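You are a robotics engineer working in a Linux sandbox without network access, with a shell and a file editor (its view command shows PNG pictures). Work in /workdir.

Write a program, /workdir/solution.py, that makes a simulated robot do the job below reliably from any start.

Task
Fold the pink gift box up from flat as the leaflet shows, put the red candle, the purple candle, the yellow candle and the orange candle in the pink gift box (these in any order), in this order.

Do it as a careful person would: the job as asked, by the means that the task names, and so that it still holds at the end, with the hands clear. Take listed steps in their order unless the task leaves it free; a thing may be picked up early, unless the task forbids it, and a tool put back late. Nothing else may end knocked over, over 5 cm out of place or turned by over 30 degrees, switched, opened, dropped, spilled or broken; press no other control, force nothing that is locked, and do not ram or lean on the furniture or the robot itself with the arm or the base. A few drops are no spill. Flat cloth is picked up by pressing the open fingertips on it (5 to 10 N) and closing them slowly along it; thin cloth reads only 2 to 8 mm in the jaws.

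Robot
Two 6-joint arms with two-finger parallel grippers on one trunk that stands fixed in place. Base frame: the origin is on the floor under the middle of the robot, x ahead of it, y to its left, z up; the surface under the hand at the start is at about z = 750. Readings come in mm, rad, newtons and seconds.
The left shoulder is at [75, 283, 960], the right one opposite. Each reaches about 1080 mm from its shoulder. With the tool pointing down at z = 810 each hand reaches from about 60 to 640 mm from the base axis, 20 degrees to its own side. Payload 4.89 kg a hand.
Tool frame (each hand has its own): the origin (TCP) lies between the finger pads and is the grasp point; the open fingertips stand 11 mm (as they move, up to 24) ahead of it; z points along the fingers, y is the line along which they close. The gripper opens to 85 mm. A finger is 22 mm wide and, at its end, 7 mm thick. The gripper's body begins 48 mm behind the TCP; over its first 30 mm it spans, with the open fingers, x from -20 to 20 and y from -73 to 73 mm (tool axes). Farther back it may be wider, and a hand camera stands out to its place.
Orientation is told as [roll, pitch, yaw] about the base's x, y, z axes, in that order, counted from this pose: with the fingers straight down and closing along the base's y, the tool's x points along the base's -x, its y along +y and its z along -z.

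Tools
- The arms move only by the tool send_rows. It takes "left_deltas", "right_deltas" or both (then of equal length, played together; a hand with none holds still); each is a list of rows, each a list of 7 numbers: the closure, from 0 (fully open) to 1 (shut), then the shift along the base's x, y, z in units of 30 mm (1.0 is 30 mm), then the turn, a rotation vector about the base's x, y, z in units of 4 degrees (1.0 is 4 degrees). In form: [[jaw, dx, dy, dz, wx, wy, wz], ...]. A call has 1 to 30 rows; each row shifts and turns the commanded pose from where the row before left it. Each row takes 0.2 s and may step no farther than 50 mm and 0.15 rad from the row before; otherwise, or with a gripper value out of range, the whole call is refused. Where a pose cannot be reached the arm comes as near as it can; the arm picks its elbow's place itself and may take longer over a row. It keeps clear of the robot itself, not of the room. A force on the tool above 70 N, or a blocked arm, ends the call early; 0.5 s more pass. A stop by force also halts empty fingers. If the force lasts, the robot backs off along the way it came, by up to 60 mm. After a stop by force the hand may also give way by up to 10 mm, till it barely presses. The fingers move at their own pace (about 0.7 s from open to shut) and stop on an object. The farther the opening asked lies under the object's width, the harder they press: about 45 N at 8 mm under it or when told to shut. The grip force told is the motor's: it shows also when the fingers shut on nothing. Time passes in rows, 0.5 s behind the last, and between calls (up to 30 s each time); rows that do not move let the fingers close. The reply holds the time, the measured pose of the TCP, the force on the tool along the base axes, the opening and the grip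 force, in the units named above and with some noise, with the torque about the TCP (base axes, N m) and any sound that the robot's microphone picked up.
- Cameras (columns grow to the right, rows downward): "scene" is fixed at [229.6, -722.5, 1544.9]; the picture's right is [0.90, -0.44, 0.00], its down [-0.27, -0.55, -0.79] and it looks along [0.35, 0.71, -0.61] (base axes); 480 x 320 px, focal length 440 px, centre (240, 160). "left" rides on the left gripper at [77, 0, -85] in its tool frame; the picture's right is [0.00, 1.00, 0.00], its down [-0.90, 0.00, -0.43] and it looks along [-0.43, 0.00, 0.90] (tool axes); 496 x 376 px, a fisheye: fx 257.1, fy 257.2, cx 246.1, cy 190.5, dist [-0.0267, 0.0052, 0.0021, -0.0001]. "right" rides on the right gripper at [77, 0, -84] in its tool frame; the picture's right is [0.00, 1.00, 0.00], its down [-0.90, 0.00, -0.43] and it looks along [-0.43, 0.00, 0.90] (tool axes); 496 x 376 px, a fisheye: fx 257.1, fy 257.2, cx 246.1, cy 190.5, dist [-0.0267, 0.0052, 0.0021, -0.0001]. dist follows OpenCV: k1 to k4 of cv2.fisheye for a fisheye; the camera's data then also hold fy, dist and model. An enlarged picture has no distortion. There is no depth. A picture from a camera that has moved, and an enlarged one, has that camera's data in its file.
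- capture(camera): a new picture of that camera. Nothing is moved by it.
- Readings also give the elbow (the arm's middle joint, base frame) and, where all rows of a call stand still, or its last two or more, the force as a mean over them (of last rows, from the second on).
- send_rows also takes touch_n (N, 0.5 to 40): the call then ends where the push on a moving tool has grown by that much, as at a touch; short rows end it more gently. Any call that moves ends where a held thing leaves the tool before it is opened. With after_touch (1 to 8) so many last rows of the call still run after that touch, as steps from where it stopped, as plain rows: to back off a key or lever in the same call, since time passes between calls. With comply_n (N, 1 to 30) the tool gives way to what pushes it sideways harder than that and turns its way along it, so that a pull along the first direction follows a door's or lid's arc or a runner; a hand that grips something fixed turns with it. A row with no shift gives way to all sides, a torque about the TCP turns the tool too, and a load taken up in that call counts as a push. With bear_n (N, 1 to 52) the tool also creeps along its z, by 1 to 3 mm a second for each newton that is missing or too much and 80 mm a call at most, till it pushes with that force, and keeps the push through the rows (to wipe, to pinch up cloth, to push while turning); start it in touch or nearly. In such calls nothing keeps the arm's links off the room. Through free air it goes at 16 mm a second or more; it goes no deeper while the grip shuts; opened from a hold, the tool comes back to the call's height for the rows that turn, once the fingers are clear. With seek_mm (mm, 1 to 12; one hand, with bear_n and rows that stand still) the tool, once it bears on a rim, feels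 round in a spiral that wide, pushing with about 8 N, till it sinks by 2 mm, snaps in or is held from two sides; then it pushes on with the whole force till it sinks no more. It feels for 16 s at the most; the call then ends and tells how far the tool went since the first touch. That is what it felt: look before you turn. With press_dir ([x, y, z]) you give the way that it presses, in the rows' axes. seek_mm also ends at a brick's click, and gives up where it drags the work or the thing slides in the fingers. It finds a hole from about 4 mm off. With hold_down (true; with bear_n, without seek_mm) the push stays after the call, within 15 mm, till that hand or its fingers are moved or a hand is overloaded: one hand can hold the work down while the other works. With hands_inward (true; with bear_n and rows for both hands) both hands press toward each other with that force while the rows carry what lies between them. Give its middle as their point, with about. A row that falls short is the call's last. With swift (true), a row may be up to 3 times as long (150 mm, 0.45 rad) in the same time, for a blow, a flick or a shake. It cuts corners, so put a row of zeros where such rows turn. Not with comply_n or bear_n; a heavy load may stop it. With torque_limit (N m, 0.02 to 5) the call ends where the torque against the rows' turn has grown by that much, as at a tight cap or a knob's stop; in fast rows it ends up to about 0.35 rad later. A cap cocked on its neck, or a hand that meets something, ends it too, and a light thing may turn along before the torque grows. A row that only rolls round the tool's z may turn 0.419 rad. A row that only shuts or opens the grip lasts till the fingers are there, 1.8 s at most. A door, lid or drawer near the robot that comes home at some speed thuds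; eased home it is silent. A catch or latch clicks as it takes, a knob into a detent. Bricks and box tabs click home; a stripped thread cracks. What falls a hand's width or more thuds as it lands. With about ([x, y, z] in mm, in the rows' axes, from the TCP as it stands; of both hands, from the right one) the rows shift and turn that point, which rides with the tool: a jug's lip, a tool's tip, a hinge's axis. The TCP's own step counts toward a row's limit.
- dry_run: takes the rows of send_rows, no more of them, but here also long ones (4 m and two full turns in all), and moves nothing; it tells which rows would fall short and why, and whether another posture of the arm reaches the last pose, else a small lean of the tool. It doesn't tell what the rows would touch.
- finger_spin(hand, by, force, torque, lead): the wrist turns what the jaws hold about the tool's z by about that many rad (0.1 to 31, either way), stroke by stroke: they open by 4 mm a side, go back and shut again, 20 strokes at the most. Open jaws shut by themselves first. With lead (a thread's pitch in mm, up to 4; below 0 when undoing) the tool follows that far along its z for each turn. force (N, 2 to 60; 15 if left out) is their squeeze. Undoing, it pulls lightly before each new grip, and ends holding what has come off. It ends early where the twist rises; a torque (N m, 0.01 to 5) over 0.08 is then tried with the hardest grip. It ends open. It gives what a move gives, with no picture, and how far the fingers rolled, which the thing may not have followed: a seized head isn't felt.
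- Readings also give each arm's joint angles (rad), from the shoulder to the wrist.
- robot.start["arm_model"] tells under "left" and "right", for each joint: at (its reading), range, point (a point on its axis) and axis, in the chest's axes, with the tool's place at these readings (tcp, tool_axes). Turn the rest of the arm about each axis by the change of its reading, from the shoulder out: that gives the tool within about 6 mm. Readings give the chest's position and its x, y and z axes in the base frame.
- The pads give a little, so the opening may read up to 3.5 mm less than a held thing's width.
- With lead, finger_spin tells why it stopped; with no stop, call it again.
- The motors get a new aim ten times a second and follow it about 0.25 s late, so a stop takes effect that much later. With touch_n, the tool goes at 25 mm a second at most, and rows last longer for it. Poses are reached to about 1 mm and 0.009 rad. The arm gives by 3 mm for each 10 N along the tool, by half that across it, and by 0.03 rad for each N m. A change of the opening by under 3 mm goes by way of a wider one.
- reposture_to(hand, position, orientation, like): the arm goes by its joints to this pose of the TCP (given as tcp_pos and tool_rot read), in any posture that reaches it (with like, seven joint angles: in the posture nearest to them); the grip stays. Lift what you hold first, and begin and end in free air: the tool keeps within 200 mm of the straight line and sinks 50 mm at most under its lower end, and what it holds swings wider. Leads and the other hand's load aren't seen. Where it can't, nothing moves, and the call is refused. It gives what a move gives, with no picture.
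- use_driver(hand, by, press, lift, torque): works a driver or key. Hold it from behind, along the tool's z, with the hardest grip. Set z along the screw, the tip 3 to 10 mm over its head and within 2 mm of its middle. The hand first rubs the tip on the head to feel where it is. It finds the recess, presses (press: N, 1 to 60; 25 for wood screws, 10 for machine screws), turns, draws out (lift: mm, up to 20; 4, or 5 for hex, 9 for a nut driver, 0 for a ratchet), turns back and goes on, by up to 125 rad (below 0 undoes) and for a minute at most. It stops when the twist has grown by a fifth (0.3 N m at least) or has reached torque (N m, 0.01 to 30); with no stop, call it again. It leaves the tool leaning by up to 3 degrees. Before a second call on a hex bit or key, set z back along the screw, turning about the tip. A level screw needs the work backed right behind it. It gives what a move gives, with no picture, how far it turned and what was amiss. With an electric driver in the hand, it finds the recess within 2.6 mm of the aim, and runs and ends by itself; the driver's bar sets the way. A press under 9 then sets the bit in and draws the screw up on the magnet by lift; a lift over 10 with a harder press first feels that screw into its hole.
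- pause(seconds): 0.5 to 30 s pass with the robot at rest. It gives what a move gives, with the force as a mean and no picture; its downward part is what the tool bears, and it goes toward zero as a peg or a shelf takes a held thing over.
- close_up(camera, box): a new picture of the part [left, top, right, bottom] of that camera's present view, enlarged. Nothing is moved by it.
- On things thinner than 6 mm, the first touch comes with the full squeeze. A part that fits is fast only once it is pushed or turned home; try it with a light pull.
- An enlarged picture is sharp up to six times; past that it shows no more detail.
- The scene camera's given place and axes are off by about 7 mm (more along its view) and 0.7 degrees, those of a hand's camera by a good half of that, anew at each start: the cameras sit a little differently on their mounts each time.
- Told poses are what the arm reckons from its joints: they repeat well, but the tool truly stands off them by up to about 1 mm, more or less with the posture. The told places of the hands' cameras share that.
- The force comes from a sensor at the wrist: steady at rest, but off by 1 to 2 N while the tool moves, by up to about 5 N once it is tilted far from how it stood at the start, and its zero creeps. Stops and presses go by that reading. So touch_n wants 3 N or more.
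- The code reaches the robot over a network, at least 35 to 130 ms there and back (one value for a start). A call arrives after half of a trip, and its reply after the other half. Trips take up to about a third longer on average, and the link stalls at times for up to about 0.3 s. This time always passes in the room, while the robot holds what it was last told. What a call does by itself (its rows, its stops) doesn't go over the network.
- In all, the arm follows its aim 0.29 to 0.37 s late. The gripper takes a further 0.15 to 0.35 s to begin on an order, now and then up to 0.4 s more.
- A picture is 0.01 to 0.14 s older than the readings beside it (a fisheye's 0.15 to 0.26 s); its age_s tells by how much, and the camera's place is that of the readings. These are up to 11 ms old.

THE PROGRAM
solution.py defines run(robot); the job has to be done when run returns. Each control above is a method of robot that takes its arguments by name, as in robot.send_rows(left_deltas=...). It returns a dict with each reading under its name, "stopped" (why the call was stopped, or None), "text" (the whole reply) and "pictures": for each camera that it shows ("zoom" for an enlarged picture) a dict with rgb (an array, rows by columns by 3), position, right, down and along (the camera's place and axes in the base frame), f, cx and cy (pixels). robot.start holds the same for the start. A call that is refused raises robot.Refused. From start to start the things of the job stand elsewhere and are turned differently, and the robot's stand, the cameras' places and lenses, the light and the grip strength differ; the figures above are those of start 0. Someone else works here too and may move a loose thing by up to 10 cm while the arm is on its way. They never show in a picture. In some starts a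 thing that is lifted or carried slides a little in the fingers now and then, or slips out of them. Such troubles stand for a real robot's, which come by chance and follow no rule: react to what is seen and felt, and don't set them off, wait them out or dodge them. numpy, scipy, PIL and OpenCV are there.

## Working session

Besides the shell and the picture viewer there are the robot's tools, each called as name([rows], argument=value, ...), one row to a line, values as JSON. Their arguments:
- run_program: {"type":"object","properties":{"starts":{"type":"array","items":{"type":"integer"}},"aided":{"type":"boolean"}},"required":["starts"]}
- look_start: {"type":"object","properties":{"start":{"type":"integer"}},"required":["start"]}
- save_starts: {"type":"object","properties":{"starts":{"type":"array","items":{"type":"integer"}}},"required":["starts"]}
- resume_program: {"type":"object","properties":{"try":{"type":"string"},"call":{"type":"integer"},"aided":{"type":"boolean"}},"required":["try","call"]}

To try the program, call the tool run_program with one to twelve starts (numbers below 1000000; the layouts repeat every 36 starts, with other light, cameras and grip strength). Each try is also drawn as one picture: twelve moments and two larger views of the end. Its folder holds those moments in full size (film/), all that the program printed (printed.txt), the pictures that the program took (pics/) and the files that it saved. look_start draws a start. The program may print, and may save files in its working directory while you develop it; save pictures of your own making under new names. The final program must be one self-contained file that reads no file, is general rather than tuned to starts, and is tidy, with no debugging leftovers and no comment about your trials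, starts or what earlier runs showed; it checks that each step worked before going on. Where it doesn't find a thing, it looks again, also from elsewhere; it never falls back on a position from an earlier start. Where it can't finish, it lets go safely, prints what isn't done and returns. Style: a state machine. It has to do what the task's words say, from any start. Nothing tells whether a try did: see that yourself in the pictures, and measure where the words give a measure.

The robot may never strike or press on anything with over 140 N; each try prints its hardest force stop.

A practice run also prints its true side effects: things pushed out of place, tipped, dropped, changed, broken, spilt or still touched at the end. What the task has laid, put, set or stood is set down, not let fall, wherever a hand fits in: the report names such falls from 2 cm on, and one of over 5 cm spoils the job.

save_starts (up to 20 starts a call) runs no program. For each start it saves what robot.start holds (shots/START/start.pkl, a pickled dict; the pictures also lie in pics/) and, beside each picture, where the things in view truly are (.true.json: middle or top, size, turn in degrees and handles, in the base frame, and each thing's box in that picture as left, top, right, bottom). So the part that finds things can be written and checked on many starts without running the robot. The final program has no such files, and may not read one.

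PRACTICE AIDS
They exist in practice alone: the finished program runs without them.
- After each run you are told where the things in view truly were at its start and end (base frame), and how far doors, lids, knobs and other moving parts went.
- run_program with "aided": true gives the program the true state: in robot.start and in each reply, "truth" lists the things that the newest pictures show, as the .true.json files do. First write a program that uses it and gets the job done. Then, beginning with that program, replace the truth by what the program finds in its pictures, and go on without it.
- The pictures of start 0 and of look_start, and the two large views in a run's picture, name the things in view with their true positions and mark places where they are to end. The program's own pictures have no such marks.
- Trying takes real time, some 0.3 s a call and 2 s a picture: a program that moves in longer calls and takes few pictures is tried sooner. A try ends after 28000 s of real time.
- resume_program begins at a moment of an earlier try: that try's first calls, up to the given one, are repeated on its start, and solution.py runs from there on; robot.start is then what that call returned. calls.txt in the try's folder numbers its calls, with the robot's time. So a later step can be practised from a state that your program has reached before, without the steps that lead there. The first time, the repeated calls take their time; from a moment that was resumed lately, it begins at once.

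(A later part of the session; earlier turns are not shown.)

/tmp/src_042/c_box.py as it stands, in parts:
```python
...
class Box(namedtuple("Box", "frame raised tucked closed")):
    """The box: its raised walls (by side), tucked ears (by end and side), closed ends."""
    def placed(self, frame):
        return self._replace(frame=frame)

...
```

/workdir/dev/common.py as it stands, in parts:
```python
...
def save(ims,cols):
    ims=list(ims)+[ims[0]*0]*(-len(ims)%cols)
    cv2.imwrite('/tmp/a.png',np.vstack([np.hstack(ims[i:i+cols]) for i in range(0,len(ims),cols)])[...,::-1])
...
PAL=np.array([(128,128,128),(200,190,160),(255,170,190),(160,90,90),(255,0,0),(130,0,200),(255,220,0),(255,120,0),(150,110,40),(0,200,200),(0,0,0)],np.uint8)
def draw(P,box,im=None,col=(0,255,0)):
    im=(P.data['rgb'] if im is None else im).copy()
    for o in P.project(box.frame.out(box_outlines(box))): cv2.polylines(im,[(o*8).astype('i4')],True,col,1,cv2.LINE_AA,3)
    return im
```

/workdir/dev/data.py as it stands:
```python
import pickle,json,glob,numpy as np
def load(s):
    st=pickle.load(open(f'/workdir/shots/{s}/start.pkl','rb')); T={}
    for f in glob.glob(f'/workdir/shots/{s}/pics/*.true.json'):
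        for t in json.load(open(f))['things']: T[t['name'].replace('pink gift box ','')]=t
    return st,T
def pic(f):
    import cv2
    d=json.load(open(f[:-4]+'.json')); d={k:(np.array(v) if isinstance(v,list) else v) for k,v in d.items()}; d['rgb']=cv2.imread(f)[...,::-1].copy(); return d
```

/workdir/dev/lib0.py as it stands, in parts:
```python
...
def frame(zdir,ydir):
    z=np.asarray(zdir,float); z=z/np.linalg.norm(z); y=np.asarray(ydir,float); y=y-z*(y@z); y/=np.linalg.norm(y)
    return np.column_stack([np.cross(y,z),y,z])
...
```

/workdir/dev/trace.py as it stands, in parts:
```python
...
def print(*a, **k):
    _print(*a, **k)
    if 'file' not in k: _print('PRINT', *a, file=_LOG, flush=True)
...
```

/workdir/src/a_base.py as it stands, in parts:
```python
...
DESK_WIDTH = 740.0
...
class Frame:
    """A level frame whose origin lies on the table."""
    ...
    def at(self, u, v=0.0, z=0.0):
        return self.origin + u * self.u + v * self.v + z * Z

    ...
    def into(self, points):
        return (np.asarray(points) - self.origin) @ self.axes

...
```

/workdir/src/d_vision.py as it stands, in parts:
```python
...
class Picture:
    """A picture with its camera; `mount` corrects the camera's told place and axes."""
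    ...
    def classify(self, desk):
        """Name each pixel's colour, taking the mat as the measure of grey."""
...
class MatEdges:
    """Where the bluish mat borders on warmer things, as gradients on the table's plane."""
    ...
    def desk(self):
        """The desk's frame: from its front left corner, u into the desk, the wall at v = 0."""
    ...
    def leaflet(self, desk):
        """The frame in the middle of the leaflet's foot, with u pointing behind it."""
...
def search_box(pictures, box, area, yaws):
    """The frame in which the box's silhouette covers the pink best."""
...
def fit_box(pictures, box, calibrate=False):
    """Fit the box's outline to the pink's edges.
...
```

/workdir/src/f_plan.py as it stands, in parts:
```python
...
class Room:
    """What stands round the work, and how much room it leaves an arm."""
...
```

```bash
cd /workdir; cat src/f_plan.py src/g_hands.py
```

```text
# ------------------------------------------------------------------ planning

AMPLE = 22.0
UNREACHABLE = -60.0

Stance = namedtuple("Stance", "clearance part pin choices shapes")
Plan = namedtuple("Plan", "way grip stance after")
Transfer = namedtuple("Transfer", "score arm grip goal")


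class Room:
    """What stands round the work, and how much room it leaves an arm."""

    def __init__(self, desk, leaflet):
        self.desk, self.leaflet = desk, leaflet
        self.candles = {}

    def area(self):
        """A grid on the part of the desk where the box and the candles can be."""
        return self.desk.out(grid(np.arange(-120, 560, 4), np.arange(-DESK_WIDTH - 100, 40, 4)))

    def furniture_gap(self, points):
        """The distance of points from the wall, the leaflet and the things beside the desk."""
        local = self.desk.into(points)
        sheet = self.leaflet.into(points) @ rotation(LEAFLET_LEAN * Y)
        half = LEAFLET_WIDTH / 2 + 10
        return np.min([-local[..., 1],
                       cuboid_gap(sheet, (0, -half, -200), (300, half, LEAFLET_LENGTH)),
                       cuboid_gap(local, (-20, -1500, -99), (900, -DESK_WIDTH - 110, 110)),
                       cuboid_gap(local, (450, -1500, -99), (900, -560, 60))], 0)

    def clearance(self, shape, box=None, folding=None, candles=()):
        """For each pose the least gap; fingers may come nearer to card and candles."""
        gaps = [self.furniture_gap(shape.centres) + 4]
        if box is not None:
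            gaps.append(box.gap(box.standing(folding), shape.centres) + 12)
        gaps += [candle_gap(shape.centres, foot) + 12 for foot in candles]
        table = (shape.centres[..., 2] - TABLE - shape.radii)[:, 2 * len(Arm.FINGER):].min(1)
        gap = np.minimum((np.min(gaps, 0) - shape.radii).min(1), table)
        return np.where(shape.reachable, np.minimum(gap, AMPLE), UNREACHABLE)


def candle_gap(points, foot):
    aside = norm((points - foot)[..., :2]) - CANDLE_R
    above = points[..., 2] - foot[..., 2] - CANDLE_H
    return np.hypot(np.maximum(aside, 0), np.maximum(above, 0)) + np.minimum(np.maximum(aside, above), 0)


def into_places(places, points):
    """Points in each of many frames that are given as rows (x, y, yaw)."""
    c, s = cos(places[..., 2:]), sin(places[..., 2:])
    dx, dy = points[:, 0] - places[..., :1], points[:, 1] - places[..., 1:2]
    return np.stack([c * dx + s * dy, c * dy - s * dx, 0 * dx], -1)


def out_of_places(places, points):
    c, s = cos(places[..., 2:]), sin(places[..., 2:])
    x = places[..., :1] + c * points[:, 0] - s * points[:, 1]
    y = places[..., 1:2] + s * points[:, 0] + c * points[:, 1]
    return np.stack([x, y, TABLE + 0 * x], -1)


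def sweep_gap(box, way, points):
    """How near the card comes to each point while the box passes these places."""
    local = into_places(way, points)
    return np.min([cuboid_gap(local, (*low[:2], -99), (*high[:2], 99))
                   for low, high in box.footprint()], 0).min(-2)


def place_of(frame):
    return np.array([*frame.origin[:2], frame.yaw])


class Planner:
    """Chooses where the box lies and how the hands stand, for the most clearance."""

    def __init__(self, room, worker, holder):
        self.room, self.worker, self.holder = room, worker, holder

    # -------------------------------------------------------------- the two hands on the box

    def pins(self, box, spots, cameras, folding=None):
        """The holder's poses that fit, with their shape and clearance."""
        pins = [pin_pose(box.frame.at(*spot), camera, lean)
                for spot, camera, lean in product(spots, cameras, (20, 27, 35))
                if self.room.desk.into(box.frame.at(*spot))[0] > 40]
        if not pins:
            return []
        gap = np.minimum(self.room.clearance(self.holder.shape(pins), box, folding),
                         self.room.clearance(self.holder.shape([p.at_height(HOVER) for p in pins])))
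        return [(pin, g - 0.02 * pin.lean) for pin, g in zip(pins, gap) if g > 4]

    def option_gaps(self, pin_shape, options):
        """The clearance of each of the worker's options (lists of poses) for each pin."""
        table = np.full((len(pin_shape.centres), len(options)), UNREACHABLE)
        for i, poses in enumerate(options):
            shape = self.worker.shape(poses)
            own = self.room.clearance(shape).min()
            if own > 0 and self.room.desk.into(poses[0].tip)[0] > -250:
                table[:, i] = np.minimum(shape_gap(pin_shape, shape).min(1), own)
        return table

    def on_table(self, point):
        return self.room.desk.into(point)[0] > 12

    def wall_stance(self, box, side):
        home = self.holder.home(box.frame.origin)
        spots = [(u, side * v) for u in (-60, -30, 0, 30, 60) for v in (-8, 6)]
        pins = self.pins(box, spots, home + np.array([0, 15, -15, 35, -35, 60, -60]), side)
        if not pins:
            return None
        pin_shape = self.holder.shape([pin for pin, _ in pins])
        pin_u = box.frame.into([pin.tip for pin, _ in pins])[:, :1]
        us = np.array([-60, -45, -30, -15, 0, 15, 30, 45, 60])
        hinges = [box.wall_hinge(side, u) for u in us]
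        stances = []
        for camera in (hinges[0].yaw, hinges[0].yaw + 180):
            lifts = [[beside(h, x, z, camera) for x, z in ((60, 0), (60, HOVER), (32, 33))]
                     for h in hinges]
            bends = [wall_upright(h, camera)[::7] + wall_over(h, camera, (90, 120, 156))
                     + [beside(h, 5, HOVER, camera)] for h in hinges]
            # The first push has to pass near the pin, or the box turns about it.
            lever = abs(us - pin_u)
            lift = self.option_gaps(pin_shape, lifts) - 0.05 * lever - 3 * np.maximum(lever - 32, 0)
            lift[:, [not self.on_table(poses[0].tip) for poses in lifts]] = UNREACHABLE
            bend = self.option_gaps(pin_shape, bends) - 0.02 * abs(us)
            gaps = np.array([lift.max(1), bend.max(1), [g for _, g in pins]])
            total = gaps.min(0) + 0.05 * (gaps.mean(0) - gaps.min(0))
            best = total.argmax()
            i, j = lift[best].argmax(), bend[best].argmax()
            pin = pins[best][0]
            stances.append(Stance(total[best], ("wall", side), pin, (camera, us[i], us[j]),
                                  (self.holder.shape([pin]), self.worker.shape(lifts[i] + bends[j]))))
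        return max(stances, key=lambda s: s.clearance)

    def end_stance(self, box, end):
        hinge = box.end_hinge(end)
        if not self.on_table(hinge.at(FLAP + 10)):
            return None
        spots = [(-end * u, v) for u in (15, 30, 45) for v in (0, -15, 15)]
        pins = self.pins(box, spots, hinge.yaw + 180 + np.array([0, 15, -15, 30, -30, 45, -45]))
        if not pins:
            return None
        across = (hinge.yaw + 90, hinge.yaw - 90)
        parts = [{camera: ear_sweep(box, end, side, camera, (-40, 20, 90, 150))
                  + [p.at_height(HOVER) for p in ear_sweep(box, end, side, camera, (-40, 90))]
                  + wall_nudge(box, end, side, camera)
                  for camera in across} for side in SIGNS]
        parts.append({(camera, twist): [beside(hinge, FLAP + 7, z, camera) for z in (0, HOVER)]
                      + flap_upright(hinge, camera)[5::6] + flap_regrip(hinge, camera, twist)[3::3]
                      + flap_over(hinge, camera + twist)[::3]
                      for camera in (hinge.yaw, hinge.yaw + 180) for twist in (90, -90)})
        pin_shape = self.holder.shape([pin for pin, _ in pins])
        tables = [self.option_gaps(pin_shape, list(part.values())) for part in parts]
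        gaps = np.array([table.max(1) for table in tables] + [[g for _, g in pins]])
        total = gaps.min(0) + 0.05 * (gaps.mean(0) - gaps.min(0))
        best = total.argmax()
        choices = [list(part)[table[best].argmax()] for part, table in zip(parts, tables)]
        poses = [pose for part, choice in zip(parts, choices) for pose in part[choice]]
        pin = pins[best][0]
        return Stance(total[best], ("end", end), pin, choices,
                      (self.holder.shape([pin]), self.worker.shape(poses)))

    def stance(self, box):
        """The best way to make the next fold with the box where it is."""
        if len(box.raised) < 2:
            stances = [self.wall_stance(box, side) for side in SIGNS if side not in box.raised]
        else:
            stances = [self.end_stance(box, end) for end in self.open_ends(box)]
        return max(filter(None, stances), key=lambda s: s.clearance, default=None)

    @staticmethod
    def open_ends(box):
        """The ends that may be next; one that was begun comes first."""
        ends = [end for end in SIGNS if end not in box.closed]
        return [end for end in ends if any(e == end for e, _ in box.tucked)] or ends

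    # -------------------------------------------------------------- moving the box

    def promising(self, box, places):
        """A quick test of places: the hands reach, and the edge to lift is free."""
        centres = out_of_places(places, np.zeros((1, 3)))[:, 0]
        if len(box.raised) < 2:
            edges = [(0, side * (HALF_V + WALL + 18), 0) for side in SIGNS if side not in box.raised]
        else:
            edges = [(end * (HALF_U + FLAP + 18), 0, 0) for end in self.open_ends(box)]
        edges = out_of_places(places, np.array(edges))
        away = (self.holder.distance(edges) - self.holder.distance(centres)[:, None]) \
            / norm(edges - centres[:, None])
        free = ((self.room.furniture_gap(edges) > 25) & (self.worker.distance(edges) < 890)
                & (self.room.desk.into(edges)[..., 0] > 12) & (away > (0.6 if len(box.raised) > 1 else -2)))
        return free.any(1) & (self.holder.distance(centres) < 1075)

    def ways(self, box):
        """Ways to move the box, as rows of places, and what each costs."""
        desk, here = self.room.desk, place_of(box.frame)
        centres = desk.out(grid(np.arange(95, 300, 20), np.arange(-520, -210, 25))).reshape(-1, 3)
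        turns = np.arange(-210, 211, 10) if box.raised else [0]
        changes = np.array([(*(c[:2] - here[:2]), turn) for c in centres for turn in turns])
        changes = changes[self.promising(box, here + changes)]
        steady = np.linspace(0, 1, 17)
        early, late = np.minimum(2 * steady, 1), np.maximum(2 * steady - 1, 0)
        timings = ((steady, steady), (early, late), (late, early)) if box.raised else ((steady, steady),)
        ways = np.concatenate([here + changes[:, None] * np.column_stack([shift, shift, turn])
                               for shift, turn in timings])
        changes = ways[:, -1] - here
        cost = 60 + (0.4 if box.raised else 1.2) * norm(changes[:, :2]) + 0.3 * abs(changes[:, 2])
        corners = out_of_places(ways, box.corners())
        gap = np.minimum(-self.room.leaflet.into(corners)[..., 0], -desk.into(corners)[..., 1]).min(2)
        cost += 8 * np.maximum(30 - gap[:, 4:].min(1), 0)
        cost += 2 * np.maximum(125 - desk.into(out_of_places(ways[:, -1], np.zeros((1, 3))))[:, 0, 0], 0)
        candles = np.array(list(self.room.candles.values())).reshape(-1, 3)
        cost += 70 * (sweep_gap(box, ways, candles) < CANDLE_R + 10).sum(1)
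        usable = gap.min(1) > np.minimum(gap[:, 0] - 1, 12)
        order = np.argsort(cost[usable])
        return ways[usable][order], cost[usable][order]

    def drag_grip(self, box, way):
        """The best wall and camera side for moving the box along a way."""
        options = []
        for side, camera in product(box.raised, (0, 180)):
            poses = [wall_grip(box.placed(Frame(p, p[2])), side, camera, 40) for p in way]
            poses += [poses[0].at_height(HOVER), poses[-1].at_height(HOVER)]
            options.append((self.room.clearance(self.worker.shape(poses)).min(), (side, camera)))
        return max(options, default=(AMPLE, None))

    def next_fold(self, box, restless=True):
        """Where to put the box for its next fold, how to get it there and how to stand."""
        def shortfall(clearance):
            return 14 * (AMPLE - 3 - min(clearance, AMPLE - 3)) + (1e4 if clearance < 4 else 0)

        stance = self.stance(box)
        best, least = (place_of(box.frame)[None], None, stance), shortfall(stance.clearance if stance else 0)
        tried = {}
        for way, cost in zip(*self.ways(box)) if least > (60 if restless else 1e4) else ():
            if cost >= least or len(tried) > (120 if least < 1e4 else 700):
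                break
            clearance, grip = self.drag_grip(box, way)
            if cost + shortfall(clearance) >= least:
                continue
            key = tuple(np.round(way[-1] % (1e5, 1e5, 360)))
            if key not in tried:
                tried[key] = self.stance(box.placed(Frame(way[-1], way[-1, 2])))
            stance = tried[key]
            if stance and cost + shortfall(min(clearance, stance.clearance)) < least:
                best, least = (way, grip, stance), cost + shortfall(min(clearance, stance.clearance))
        if least >= 1e4:
            return None
        way, _, stance = best
        after = box.placed(Frame(way[-1], way[-1, 2]))
        kind, sign = stance.part
        if kind == "wall":
            after = after.with_more(raised=sign)
        else:
            after = after.with_more(closed=sign).with_more(tucked=(sign, 1)).with_more(tucked=(sign, -1))
        return Plan(*best, after)

    def all_folds(self, box):
        """The box and its plan before each fold that is left, as far as one is found."""
        steps = []
        while len(box.closed) < 2:
            plan = self.next_fold(box)
            if plan is None:
                break
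            steps.append((box, plan))
            box = plan.after
        return steps

    @staticmethod
    def room_for_candles(box, plan, feet):
        """How far candles at these places keep from the card and the hands during a plan."""
        gaps = [sweep_gap(box, plan.way, feet) - CANDLE_R]
        for shape in plan.stance.shapes:
            low = shape.centres[..., 2] - shape.radii < TABLE + CANDLE_H + 20
            radii = np.broadcast_to(shape.radii, low.shape)[low]
            gaps.append((candle_gap(shape.centres[low], feet[:, None]) - radii).min(1) - 4)
        return np.min(gaps, 0)

    # -------------------------------------------------------------- candles

    def grip_scores(self, arm, poses, box, candles, other):
        """The clearance of each pose, both down at the table and over it."""
        gaps = []
        for shape in (arm.shape(poses), arm.shape([p.shifted(35 * Z) for p in poses]),
                      arm.shape([p.shifted(HOVER * Z) for p in poses])):
            gaps += [self.room.clearance(shape, box, candles=candles), shape_gap(shape, other)[:, 0] - 15]
        return np.min(gaps, 0) - [0.006 * abs(wrap(p.camera - arm.home(p.tcp))) for p in poses]

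    def transfer(self, colour, box, goals, merits, resting):
        """The best hand, grip and goal for carrying a candle to one of several places."""
        foot = self.room.candles[colour]
        others = [f for name, f in self.room.candles.items() if name != colour]
        cameras = box.frame.yaw + np.arange(0, 360, 15)
        options = []
        if not len(goals):
            return None
        for arm, other in ((self.worker, self.holder), (self.holder, self.worker)):
            rest = other.shape([resting[other.name]])
            for lean in (0, 15, -15, 30, -30, 42, -42, 50, -50):
                cost = 0.12 * abs(lean) + (arm is self.holder)
                if options and AMPLE + max(merits) - cost < max(o.score for o in options):
                    break
                grips = [candle_grip(foot, camera, lean, 72) for camera in cameras]
                taking = self.grip_scores(arm, grips, box, others, rest)
                if taking.max() < 9:
                    continue
                sets = [candle_grip(goal, camera, lean, 58) for goal in goals for camera in cameras]
                setting = self.grip_scores(arm, sets, box, others, rest)
                scores = np.minimum(setting, taking.max()) + np.repeat(merits, len(cameras)) - cost
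                turns = abs(wrap(cameras - cameras[taking.argmax()]))
                scores += 0.05 * setting - 0.002 * abs(lean) * np.tile(turns, len(goals))
                scores[setting < 9] = -np.inf
                if scores.max() > -np.inf:
                    options.append(Transfer(scores.max(), arm, grips[taking.argmax()], sets[scores.argmax()]))
        return max(options, key=lambda o: o.score, default=None)

    def parking(self, colour, box, steps):
        """Free places on the desk for a candle, and how good each is."""
        desk, foot = self.room.desk, self.room.candles[colour]
        spots = desk.out(grid(np.arange(45, 440, 22), np.arange(45 - DESK_WIDTH, -50, 22))).reshape(-1, 3)
        free = [self.room.furniture_gap(spots) - 25, sweep_gap(box, place_of(box.frame)[None], spots) - 30]
        free += [norm(spots - f) - 70 for name, f in self.room.candles.items() if name != colour]
        free += [self.room_for_candles(*step, spots) for step in steps[:1]]
        free = np.min(free, 0)
        later = np.min([free] + [self.room_for_candles(*step, spots) for step in steps[1:]], 0)
        merits = (0.5 * np.clip(later, 0, 35) - 0.012 * norm(spots - foot)
                  - 0.12 * np.maximum(self.worker.distance(spots) - 860, 0))
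        order = [i for i in np.argsort(-merits) if free[i] > 14]
        chosen = []
        for i in order:
            if len(chosen) < 24 and all(norm(spots[i] - spots[j]) > 40 for j in chosen):
                chosen.append(i)
        return spots[chosen], merits[chosen]

    def seats(self, colour, box):
        """Free places in the box for a candle, and how good each is."""
        local = grid(np.linspace(-56, 56, 9), np.linspace(-31, 31, 5)).reshape(-1, 3) + CARD * Z
        spots = box.frame.out(local)
        # A diamond leaves the fingers most room, if its two middle places are filled first.
        merits = np.max([merit - 0.6 * norm(abs(local[:, :2]) - seat)
                         for merit, seat in ((9, (0, 31)), (0, (56, 0)))], 0)
        free = np.min([norm((spots - f)[:, :2]) for name, f in self.room.candles.items() if name != colour]
                      + [np.full(len(spots), 99.0)], 0) - 2 * CANDLE_R
        merits += np.minimum(free, 9)
        best = [i for i in np.argsort(-merits) if free[i] > 3][:20]
        return spots[best], merits[best]

    # -------------------------------------------------------------- getting about

    def resting_pose(self, arm):
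        """A pose near the arm's base that leaves the desk to the other arm."""
        poses = [Pose(arm.base + radius * heading(angle) + 60 * Z, angle + 180, 0, 0)
                 for radius in (330, 380, 430) for angle in arm.inward * np.arange(-40, 50, 10)]
        shape = arm.shape(poses)
        room = (self.room.furniture_gap(shape.centres) - shape.radii).min(1)
        away = norm((shape.centres[:, :26] - self.room.desk.at(170, -DESK_WIDTH / 2))[..., :2]).min(1)
        return poses[np.argmax(np.minimum(away, 520) + 10 * np.minimum(room, 40) + 1e3 * shape.reachable)]

    def kept_low(self, arm, poses, box, colour, other):
        """A carrying route, lowered wherever nothing stands under it."""
        others = [f for name, f in self.room.candles.items() if name != colour]
        low = [pose.shifted(-52 * Z) for pose in poses]
        shape, points = arm.shape(low), np.array([pose.tip for pose in low])
        gaps = [self.room.clearance(shape, box, candles=others), shape_gap(shape, other)[:, 0],
                box.gap(box.standing(), points) - 2 * CANDLE_R]
        gaps += [norm((points - foot)[:, :2]) - 3 * CANDLE_R for foot in others]
        free = np.pad(np.min(gaps, 0) > AMPLE - 3, 1, mode="edge")
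        free = free[:-2] & free[1:-1] & free[2:]
        return [down if fits else up for down, up, fits in zip(low, poses, free)]

    def free_gaps(self, arm, poses, other):
        shape = arm.shape(poses)
        return np.minimum(self.room.clearance(shape), shape_gap(shape, other).min(1))

    def view(self, arm, point, cameras, height, aside, other):
        """A pose from which the hand's camera, so far aside, looks down on a point."""
        offsets = [0 * X] + [r * heading(a) for r in (50, 100, 160) for a in range(0, 360, 45)]
        options = [(fingertips(point + offset + height * Z + (aside - 77) * heading(camera), camera),
                    0.04 * norm(offset) + 0.5 * i)
                   for i, camera in enumerate(cameras) for offset in offsets]
        gaps = self.free_gaps(arm, [pose for pose, _ in options], other)
        return options[np.argmax(gaps - [cost for _, cost in options])][0]

    def route(self, arm, start, goal, other):
        """Poses from one free pose to another that keep clear of the room and the other arm."""
        needed = min(self.free_gaps(arm, [start, goal], other).min() - 2, AMPLE - 4)
        turn = wrap(goal.camera - start.camera)
        offsets = [0 * X] + [r * heading(a) for r in (90, 200) for a in range(0, 360, 45)]
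        vias = [start.tcp + share * (goal.tcp - start.tcp) + offset + rise * Z
                for share, offset, rise in product((0.5, 0, 1), offsets, (0, 110))]
        options = [(norm(via - start.tcp) + norm(goal.tcp - via) + 2 * abs(turn) + 60 * abs(share - 0.5),
                    via, turn, share)
                   for via, turn, share in product(vias, (turn, turn - 360 * np.sign(turn)), (0.5, 0, 1))]
        best, most = None, min(needed, 2.0)
        for _, via, turn, share in sorted(options, key=lambda o: o[0]):
            middle = Pose(via, start.camera + share * turn, start.lean + share * (goal.lean - start.lean),
                          goal.opening)
            poses = swing(start, middle) + swing(middle, goal._replace(camera=start.camera + turn))
            clearance = self.free_gaps(arm, poses, other).min()
            if clearance >= needed:
                return poses
            if clearance > most:
                best, most = poses, clearance
        if best is None:
            raise Setback("no free way for the %s arm" % arm.name)
        return best


# ------------------------------------------------------------------ motion

class Hands:
    """Moves the hands by rows and keeps track of the aim that each was last given."""

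    def __init__(self, robot):
        self.robot, self.reply = robot, robot.start
        self.aim, self.axes, self.zero = {}, {}, {}
        self.gripping = dict.fromkeys(HANDS, False)
        self.clicks = 0
        for hand in HANDS:
            self.adopt(hand, self.width(hand))

    def width(self, hand):
        return float(np.clip(self.reply[hand + "_gripper_width"], 0, 85))

    def position(self, hand):
        return np.array(self.reply[hand + "_tcp_pos"], float)

    def force(self, hand):
        """The force on a hand, counted from when it last rested free."""
        reading = self.reply.get(hand + "_mean force", self.reply[hand + "_ft_force"])
        return np.array(reading, float) - self.zero.get(hand, 0.0)

    def adopt(self, hand, opening):
        """Take the measured pose as the aim."""
        turned = Rotation.from_euler("xyz", self.reply[hand + "_tool_rot"]).as_matrix()
        axes = self.axes[hand] = turned @ np.diag([-1.0, 1.0, -1.0])
        self.aim[hand] = Pose(self.position(hand), bearing(axes[:, 0]),
                              -np.degrees(np.arcsin(axes[2, 0])), opening)

    def settle(self, hand):
        """At rest in free air: note where the hand really is and what its sensor reads."""
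        self.adopt(hand, self.aim[hand].opening)
        self.zero[hand] = self.force(hand) + self.zero.get(hand, 0.0)

    def take(self, reply):
        self.clicks += str(reply.get("heard") or "").count("click")
        if "left_tcp_pos" in reply:
            self.reply = reply
        return reply

    def move(self, hand, poses, step=40.0, rest=0, **options):
        """Go through the poses; gives why the robot stopped on the way, or None."""
        rows, tcp, axes = [], self.aim[hand].tcp, self.axes[hand]
        for pose in poses:
            shift, turn = pose.tcp - tcp, turn_between(axes, pose.axes)
            count = int(max(norm(shift) / step, norm(turn) / 8.2) - 1e-6) + 1
            closure = 1.0 if self.gripping[hand] else 1 - pose.opening / 85
            rows += [[closure, *(shift / count / 30), *(turn / count / 4)]] * count
            tcp, axes = pose.tcp, pose.axes
        rows = np.array(rows + [[rows[-1][0], 0, 0, 0, 0, 0, 0]] * rest)
        self.aim[hand], self.axes[hand] = poses[-1], axes
        for part in np.array_split(rows, (len(rows) + 29) // 30):
            reply = self.take(self.robot.send_rows(**{hand + "_deltas": part.tolist()}, **options))
            if reply["stopped"]:
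                for each in HANDS:
                    self.adopt(each, self.aim[each].opening)
                return reply["stopped"]
        if norm(self.position(hand) - tcp) > 15 + norm(self.force(hand)):
            self.adopt(hand, self.aim[hand].opening)
            return "fell short"
        return None

    def go(self, hand, poses, **how):
        """A move that has to get to its end."""
        stop = self.move(hand, poses, **how)
        if stop:
            raise Setback("%s hand: %s" % (hand, stop))

    def shift(self, hand, shift, **how):
        self.go(hand, [self.aim[hand].shifted(shift)], **how)

    def load(self, hand, wanted, tolerance, steps=7):
        """Move the aim until the force on the hand is the wanted one; tells if it is."""
        for _ in range(steps):
            missing = wanted - self.force(hand)
            if norm(missing) < tolerance:
                return True
            self.shift(hand, -missing / STIFFNESS, step=2, rest=3)
        return norm(wanted - self.force(hand)) < 2 * tolerance

    def grip(self, hand, opening):
        """Shut the fingers on something that is about this wide; gives the width read."""
        self.gripping[hand] = True
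        self.move(hand, [self.aim[hand].opened(opening)], rest=2)
        return self.width(hand)

    def release(self, hand, opening):
        self.gripping[hand] = False
        self.move(hand, [self.aim[hand].opened(opening)], rest=2)

    def wait(self, seconds):
        self.take(self.robot.pause(seconds=seconds))

    def picture(self, camera):
        return self.take(self.robot.capture(camera=camera))["pictures"][camera]
```

View /workdir/runs/069_start120/film.png

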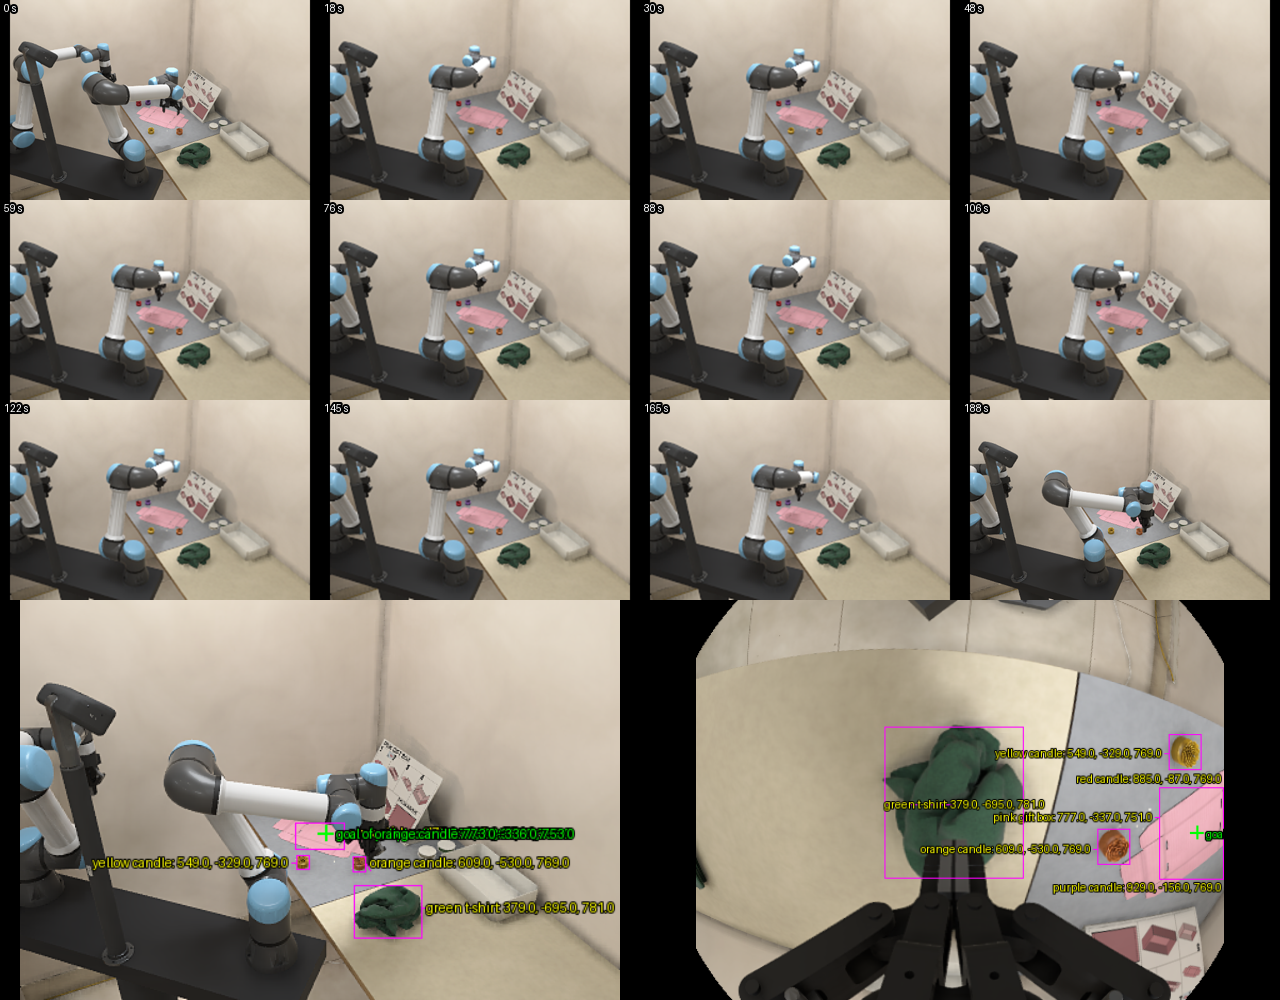

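```bash
cd /workdir; ls runs/069_start120 runs/069_start120/pics | head -40; cat dev/common.py; cat runs/069_start120/pics/000_right.json | head -50; head -30 runs/069_start120/calls.txt
```

```text
runs/069_start120:
calls.txt
film
film.png
pics
printed.txt
solution.py

runs/069_start120/pics:
000_left.json
000_left.png
000_right.json
000_right.png
000_scene.json
000_scene.png
004_right.json
004_right.png
007_right.json
007_right.png
009_right.json
009_right.png
014_right.json
014_right.png
017_right.json
017_right.png
019_right.json
019_right.png
024_right.json
024_right.png
027_right.json
027_right.png
029_right.json
029_right.png
034_right.json
034_right.png
037_right.json
037_right.png
039_right.json
039_right.png
044_right.json
import sys,pickle,glob,time; sys.path.insert(0,'/workdir/dev')
for f in sorted(glob.glob('/workdir/src/*.py')): exec(compile(open(f).read(),f,'exec'))
from data import load,pic
np.set_printoptions(precision=1,suppress=True,linewidth=200)
def save(ims,cols):
    ims=list(ims)+[ims[0]*0]*(-len(ims)%cols)
    cv2.imwrite('/tmp/a.png',np.vstack([np.hstack(ims[i:i+cols]) for i in range(0,len(ims),cols)])[...,::-1])
import os
def cap(run, call):
    """picture file of the capture with this call number"""
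    R='/workdir/runs/%s/'%run
    calls=[int(l.split()[0]) for l in open(R+'calls.txt') if 'capture' in l]
    files=sorted(f for f in os.listdir(R+'pics') if f.endswith('.png') and not f.startswith('000'))
    assert len(files)==len(calls),(len(files),len(calls))
    return pic(R+'pics/'+files[calls.index(call)])
def state(run, call):
    st=pickle.load(open('/workdir/runs/%s/state_%d.pkl'%(run,call),'rb')); F=lambda p:Frame(p,p[2])
    room=Room(F(st['desk']),F(st['leaflet'])); room.candles=st['candles']
    return room, Box(F(st['box'][0]),*st['box'][1:]), st['mounts']
PAL=np.array([(128,128,128),(200,190,160),(255,170,190),(160,90,90),(255,0,0),(130,0,200),(255,220,0),(255,120,0),(150,110,40),(0,200,200),(0,0,0)],np.uint8)
def draw(P,box,im=None,col=(0,255,0)):
    im=(P.data['rgb'] if im is None else im).copy()
    for o in P.project(box.frame.out(box_outlines(box))): cv2.polylines(im,[(o*8).astype('i4')],True,col,1,cv2.LINE_AA,3)
    return im
{"position": [367.0, -509.4, 1118.3], "right": [-0.0009, 1.0, 0.001], "down": [0.9023, 0.0003, 0.4311], "along": [0.4311, 0.0012, -0.9023], "f": 257.1, "cx": 246.1, "cy": 190.5, "fy": 257.2, "dist": [-0.0267, 0.0052, 0.0021, -0.0001], "model": "fisheye", "age_s": 0.202}1 5.0 s send_rows
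2 8.3 s send_rows
3 8.4 s capture
4 12.3 s send_rows
5 12.4 s capture
6 16.3 s send_rows
7 16.4 s capture
8 17.6 s send_rows
9 18.5 s send_rows
10 20.2 s send_rows
11 20.3 s capture
12 24.1 s send_rows
13 24.2 s capture
14 28.2 s send_rows
15 28.3 s capture
16 29.6 s send_rows
17 30.5 s send_rows
18 32.1 s send_rows
19 32.2 s capture
20 36.0 s send_rows
21 36.1 s capture
22 40.0 s send_rows
23 40.1 s capture
24 41.3 s send_rows
25 42.1 s send_rows
26 43.8 s send_rows
27 43.9 s capture
28 47.7 s send_rows
29 47.8 s capture
30 51.6 s send_rows
```

```bash
cd /workdir; cat > /tmp/d120.py <<'E'
exec(open('/workdir/dev/common.py').read())
R='/workdir/runs/069_start120/pics/'
st=[Picture(pic(R+'000_%s.png'%c)) for c in ('scene','left','right')]
e=MatEdges(st); desk=e.desk(); lf=e.leaflet(desk)
print(desk.origin,desk.yaw,lf.origin,lf.yaw)
room=Room(desk,lf)
Ps=[Picture(pic(R+'%03d_right.png'%i)).classify(desk) for i in (4,7,9)]
room.leaflet=MatEdges(st+Ps).leaflet(desk); print(room.leaflet.origin,room.leaflet.yaw)
middle = desk.at(200, -DESK_WIDTH / 2)
box=Box(Frame(middle, desk.yaw + 90), frozenset(), frozenset(), frozenset())
area = room.area()
area[room.leaflet.into(area)[..., 0] > -5] = room.desk.at(-900)
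yaws = box.frame.yaw + np.arange(-90, 90, 15)
fr=search_box(Ps,box,area,yaws); print(fr and (fr.origin,fr.yaw))
ims=[P.data['rgb'] for P in Ps]+[PAL[P.labels] for P in Ps]
if fr:
    fr,ang,mount,ag=fit_box(Ps,box.placed(fr),True); print(fr.origin,fr.yaw,mount,ag)
    ims=[draw(P,box.placed(fr)) for P in Ps]+ims[3:]
save(ims,3)
E
OMP_NUM_THREADS=1 python /tmp/d120.py
```

```text
[855.6  84.9 750. ] -45.0 [ 939.8 -599.6  750. ] -55.0
[ 987.8 -560.8  750. ] -56.0
None
```

View /tmp/a.png

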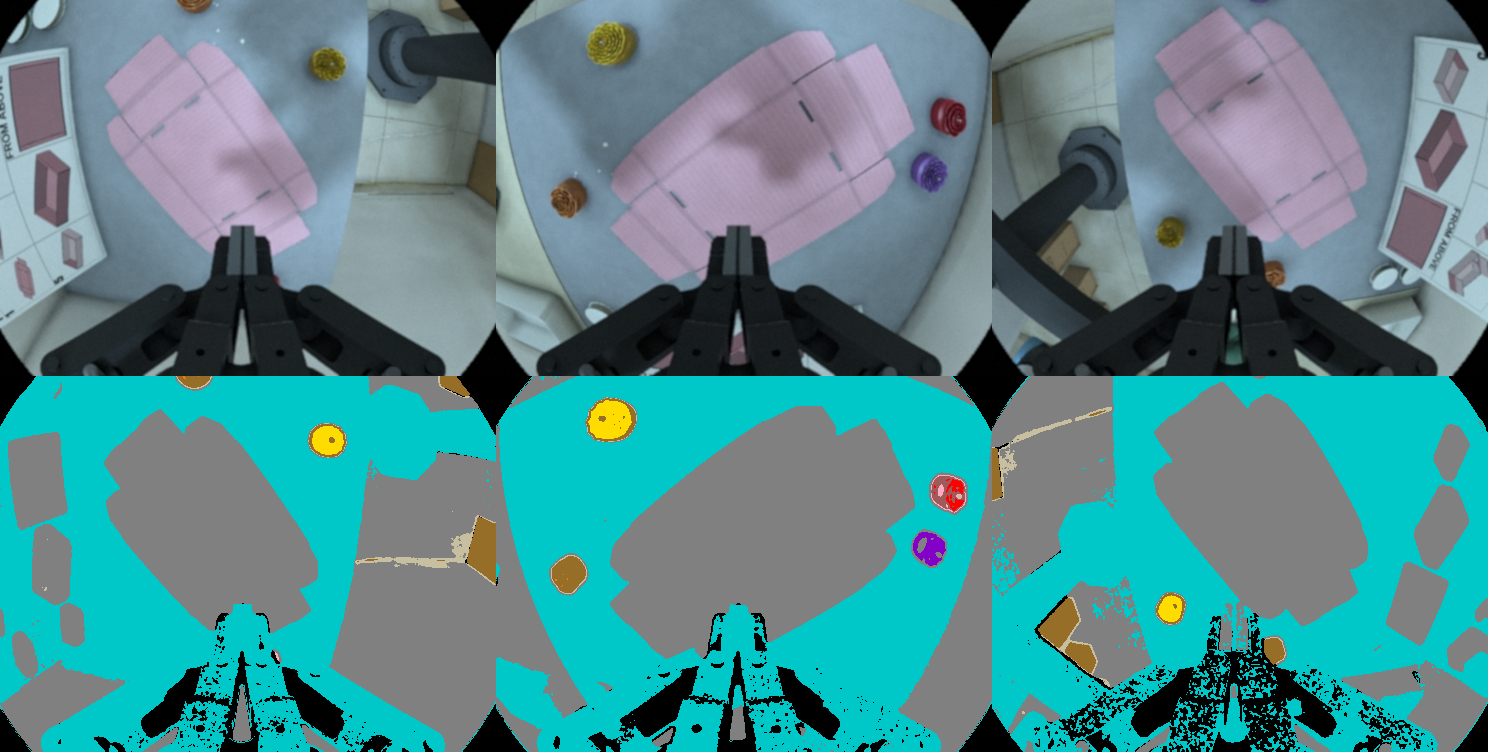

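save_starts(starts=[1000,1001,1002,1003,1004,1005,1006,1007,1008,1009,1010,1011,1012,1013,1014,1015,1016,1017,1018,1019])

```text
shots/1000: start.pkl, pics/000_scene.true.json, pics/000_right.true.json, pics/000_left.true.json
shots/1001: start.pkl, pics/000_scene.true.json, pics/000_right.true.json, pics/000_left.true.json
shots/1002: start.pkl, pics/000_scene.true.json, pics/000_right.true.json, pics/000_left.true.json
shots/1003: start.pkl, pics/000_scene.true.json, pics/000_right.true.json, pics/000_left.true.json
shots/1004: start.pkl, pics/000_scene.true.json, pics/000_right.true.json, pics/000_left.true.json
shots/1005: start.pkl, pics/000_scene.true.json, pics/000_right.true.json, pics/000_left.true.json
shots/1006: start.pkl, pics/000_scene.true.json, pics/000_right.true.json, pics/000_left.true.json
shots/1007: start.pkl, pics/000_scene.true.json, pics/000_right.true.json, pics/000_left.true.json
shots/1008: start.pkl, pics/000_scene.true.json, pics/000_right.true.json, pics/000_left.true.json
shots/1009: start.pkl, pics/000_scene.true.json, pics/000_right.true.json, pics/000_left.true.json
shots/1010: start.pkl, pics/000_scene.true.json, pics/000_right.true.json, pics/000_left.true.json
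shots/1011: start.pkl, pics/000_scene.true.json, pics/000_right.true.json, pics/000_left.true.json
shots/1012: start.pkl, pics/000_scene.true.json, pics/000_right.true.json, pics/000_left.true.json
shots/1013: start.pkl, pics/000_scene.true.json, pics/000_right.true.json, pics/000_left.true.json
shots/1014: start.pkl, pics/000_scene.true.json, pics/000_right.true.json, pics/000_left.true.json
shots/1015: start.pkl, pics/000_scene.true.json, pics/000_right.true.json, pics/000_left.true.json
shots/1016: start.pkl, pics/000_scene.true.json, pics/000_right.true.json, pics/000_left.true.json
shots/1017: start.pkl, pics/000_scene.true.json, pics/000_right.true.json, pics/000_left.true.json
shots/1018: start.pkl, pics/000_scene.true.json, pics/000_right.true.json, pics/000_left.true.json
shots/1019: start.pkl, pics/000_scene.true.json, pics/000_right.true.json, pics/000_left.true.json
```

```bash
cd /workdir; cat dev/data.py; ls shots | tr '\n' ' '; ls shots/0 shots/0/pics; ls dev; nproc
```

```text
import pickle,json,glob,numpy as np
def load(s):
    st=pickle.load(open(f'/workdir/shots/{s}/start.pkl','rb')); T={}
    for f in glob.glob(f'/workdir/shots/{s}/pics/*.true.json'):
        for t in json.load(open(f))['things']: T[t['name'].replace('pink gift box ','')]=t
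    return st,T
def pic(f):
    import cv2
    d=json.load(open(f[:-4]+'.json')); d={k:(np.array(v) if isinstance(v,list) else v) for k,v in d.items()}; d['rgb']=cv2.imread(f)[...,::-1].copy(); return d
0 1 10 1000 1001 1002 1003 1004 1005 1006 1007 1008 1009 1010 1011 1012 1013 1014 1015 1016 1017 1018 1019 11 12 13 14 15 16 17 18 19 2 20 21 22 23 24 25 26 27 28 29 3 30 31 32 33 34 35 4 5 6 7 8 9 shots/0:
pics
start.pkl

shots/0/pics:
000_left.json
000_left.png
000_left.true.json
000_right.json
000_right.png
000_right.true.json
000_scene.json
000_scene.png
000_scene.true.json
build.sh
common.py
data.py
desks.pkl
e1.py
e10.py
e11.py
e12.py
e13.py
e14.py
e15.py
e16.py
e17.py
e18.py
e19.py
e2.py
e20.py
e21.py
e3.py
e4.py
e5.py
e6.py
e7.py
e8.py
e9.py
final_v1.py
final_v2.py
flapstat.py
lg.sh
lib0.py
liftstat.py
mock.py
mont.py
pr.sh
rec.py
rec2.py
rec3.py
resume.py
rooms.pkl
smoke.py
sub.py
top.py
trace.py
2
```

save_starts(starts=[1020,1021,1022,1023,1024,1025,1026,1027,1028,1029,1030,1031,1032,1033,1034,1035,1036,1037,1038,1039])

```text
shots/1020: start.pkl, pics/000_scene.true.json, pics/000_right.true.json, pics/000_left.true.json
shots/1021: start.pkl, pics/000_scene.true.json, pics/000_right.true.json, pics/000_left.true.json
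shots/1022: start.pkl, pics/000_scene.true.json, pics/000_right.true.json, pics/000_left.true.json
shots/1023: start.pkl, pics/000_scene.true.json, pics/000_right.true.json, pics/000_left.true.json
shots/1024: start.pkl, pics/000_scene.true.json, pics/000_right.true.json, pics/000_left.true.json
shots/1025: start.pkl, pics/000_scene.true.json, pics/000_right.true.json, pics/000_left.true.json
shots/1026: start.pkl, pics/000_scene.true.json, pics/000_right.true.json, pics/000_left.true.json
shots/1027: start.pkl, pics/000_scene.true.json, pics/000_right.true.json, pics/000_left.true.json
shots/1028: start.pkl, pics/000_scene.true.json, pics/000_right.true.json, pics/000_left.true.json
shots/1029: start.pkl, pics/000_scene.true.json, pics/000_right.true.json, pics/000_left.true.json
shots/1030: start.pkl, pics/000_scene.true.json, pics/000_right.true.json, pics/000_left.true.json
shots/1031: start.pkl, pics/000_scene.true.json, pics/000_right.true.json, pics/000_left.true.json
shots/1032: start.pkl, pics/000_scene.true.json, pics/000_right.true.json, pics/000_left.true.json
shots/1033: start.pkl, pics/000_scene.true.json, pics/000_right.true.json, pics/000_left.true.json
shots/1034: start.pkl, pics/000_scene.true.json, pics/000_right.true.json, pics/000_left.true.json
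shots/1035: start.pkl, pics/000_scene.true.json, pics/000_right.true.json, pics/000_left.true.json
shots/1036: start.pkl, pics/000_scene.true.json, pics/000_right.true.json, pics/000_left.true.json
shots/1037: start.pkl, pics/000_scene.true.json, pics/000_right.true.json, pics/000_left.true.json
shots/1038: start.pkl, pics/000_scene.true.json, pics/000_right.true.json, pics/000_left.true.json
shots/1039: start.pkl, pics/000_scene.true.json, pics/000_right.true.json, pics/000_left.true.json
```

save_starts(starts=[1040,1041,1042,1043,1044,1045,1046,1047,1048,1049,1050,1051,1052,1053,1054,1055,1056,1057,1058,1059])

```text
shots/1040: start.pkl, pics/000_scene.true.json, pics/000_right.true.json, pics/000_left.true.json
shots/1041: start.pkl, pics/000_scene.true.json, pics/000_right.true.json, pics/000_left.true.json
shots/1042: start.pkl, pics/000_scene.true.json, pics/000_right.true.json, pics/000_left.true.json
shots/1043: start.pkl, pics/000_scene.true.json, pics/000_right.true.json, pics/000_left.true.json
shots/1044: start.pkl, pics/000_scene.true.json, pics/000_right.true.json, pics/000_left.true.json
shots/1045: start.pkl, pics/000_scene.true.json, pics/000_right.true.json, pics/000_left.true.json
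shots/1046: start.pkl, pics/000_scene.true.json, pics/000_right.true.json, pics/000_left.true.json
shots/1047: start.pkl, pics/000_scene.true.json, pics/000_right.true.json, pics/000_left.true.json
shots/1048: start.pkl, pics/000_scene.true.json, pics/000_right.true.json, pics/000_left.true.json
shots/1049: start.pkl, pics/000_scene.true.json, pics/000_right.true.json, pics/000_left.true.json
shots/1050: start.pkl, pics/000_scene.true.json, pics/000_right.true.json, pics/000_left.true.json
shots/1051: start.pkl, pics/000_scene.true.json, pics/000_right.true.json, pics/000_left.true.json
shots/1052: start.pkl, pics/000_scene.true.json, pics/000_right.true.json, pics/000_left.true.json
shots/1053: start.pkl, pics/000_scene.true.json, pics/000_right.true.json, pics/000_left.true.json
shots/1054: start.pkl, pics/000_scene.true.json, pics/000_right.true.json, pics/000_left.true.json
shots/1055: start.pkl, pics/000_scene.true.json, pics/000_right.true.json, pics/000_left.true.json
shots/1056: start.pkl, pics/000_scene.true.json, pics/000_right.true.json, pics/000_left.true.json
shots/1057: start.pkl, pics/000_scene.true.json, pics/000_right.true.json, pics/000_left.true.json
shots/1058: start.pkl, pics/000_scene.true.json, pics/000_right.true.json, pics/000_left.true.json
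shots/1059: start.pkl, pics/000_scene.true.json, pics/000_right.true.json, pics/000_left.true.json
```

save_starts(starts=[1060,1061,1062,1063,1064,1065,1066,1067,1068,1069,1070,1071,1072,1073,1074,1075,1076,1077,1078,1079])

```text
shots/1060: start.pkl, pics/000_scene.true.json, pics/000_right.true.json, pics/000_left.true.json
shots/1061: start.pkl, pics/000_scene.true.json, pics/000_right.true.json, pics/000_left.true.json
shots/1062: start.pkl, pics/000_scene.true.json, pics/000_right.true.json, pics/000_left.true.json
shots/1063: start.pkl, pics/000_scene.true.json, pics/000_right.true.json, pics/000_left.true.json
shots/1064: start.pkl, pics/000_scene.true.json, pics/000_right.true.json, pics/000_left.true.json
shots/1065: start.pkl, pics/000_scene.true.json, pics/000_right.true.json, pics/000_left.true.json
shots/1066: start.pkl, pics/000_scene.true.json, pics/000_right.true.json, pics/000_left.true.json
shots/1067: start.pkl, pics/000_scene.true.json, pics/000_right.true.json, pics/000_left.true.json
shots/1068: start.pkl, pics/000_scene.true.json, pics/000_right.true.json, pics/000_left.true.json
shots/1069: start.pkl, pics/000_scene.true.json, pics/000_right.true.json, pics/000_left.true.json
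shots/1070: start.pkl, pics/000_scene.true.json, pics/000_right.true.json, pics/000_left.true.json
shots/1071: start.pkl, pics/000_scene.true.json, pics/000_right.true.json, pics/000_left.true.json
shots/1072: start.pkl, pics/000_scene.true.json, pics/000_right.true.json, pics/000_left.true.json
shots/1073: start.pkl, pics/000_scene.true.json, pics/000_right.true.json, pics/000_left.true.json
shots/1074: start.pkl, pics/000_scene.true.json, pics/000_right.true.json, pics/000_left.true.json
shots/1075: start.pkl, pics/000_scene.true.json, pics/000_right.true.json, pics/000_left.true.json
shots/1076: start.pkl, pics/000_scene.true.json, pics/000_right.true.json, pics/000_left.true.json
shots/1077: start.pkl, pics/000_scene.true.json, pics/000_right.true.json, pics/000_left.true.json
shots/1078: start.pkl, pics/000_scene.true.json, pics/000_right.true.json, pics/000_left.true.json
shots/1079: start.pkl, pics/000_scene.true.json, pics/000_right.true.json, pics/000_left.true.json
```

save_starts(starts=[1080,1081,1082,1083,1084,1085,1086,1087,1088,1089,1090,1091,1092,1093,1094,1095,1096,1097,1098,1099])

```text
shots/1080: start.pkl, pics/000_scene.true.json, pics/000_right.true.json, pics/000_left.true.json
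shots/1081: start.pkl, pics/000_scene.true.json, pics/000_right.true.json, pics/000_left.true.json
shots/1082: start.pkl, pics/000_scene.true.json, pics/000_right.true.json, pics/000_left.true.json
shots/1083: start.pkl, pics/000_scene.true.json, pics/000_right.true.json, pics/000_left.true.json
shots/1084: start.pkl, pics/000_scene.true.json, pics/000_right.true.json, pics/000_left.true.json
shots/1085: start.pkl, pics/000_scene.true.json, pics/000_right.true.json, pics/000_left.true.json
shots/1086: start.pkl, pics/000_scene.true.json, pics/000_right.true.json, pics/000_left.true.json
shots/1087: start.pkl, pics/000_scene.true.json, pics/000_right.true.json, pics/000_left.true.json
shots/1088: start.pkl, pics/000_scene.true.json, pics/000_right.true.json, pics/000_left.true.json
shots/1089: start.pkl, pics/000_scene.true.json, pics/000_right.true.json, pics/000_left.true.json
shots/1090: start.pkl, pics/000_scene.true.json, pics/000_right.true.json, pics/000_left.true.json
shots/1091: start.pkl, pics/000_scene.true.json, pics/000_right.true.json, pics/000_left.true.json
shots/1092: start.pkl, pics/000_scene.true.json, pics/000_right.true.json, pics/000_left.true.json
shots/1093: start.pkl, pics/000_scene.true.json, pics/000_right.true.json, pics/000_left.true.json
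shots/1094: start.pkl, pics/000_scene.true.json, pics/000_right.true.json, pics/000_left.true.json
shots/1095: start.pkl, pics/000_scene.true.json, pics/000_right.true.json, pics/000_left.true.json
shots/1096: start.pkl, pics/000_scene.true.json, pics/000_right.true.json, pics/000_left.true.json
shots/1097: start.pkl, pics/000_scene.true.json, pics/000_right.true.json, pics/000_left.true.json
shots/1098: start.pkl, pics/000_scene.true.json, pics/000_right.true.json, pics/000_left.true.json
shots/1099: start.pkl, pics/000_scene.true.json, pics/000_right.true.json, pics/000_left.true.json
```

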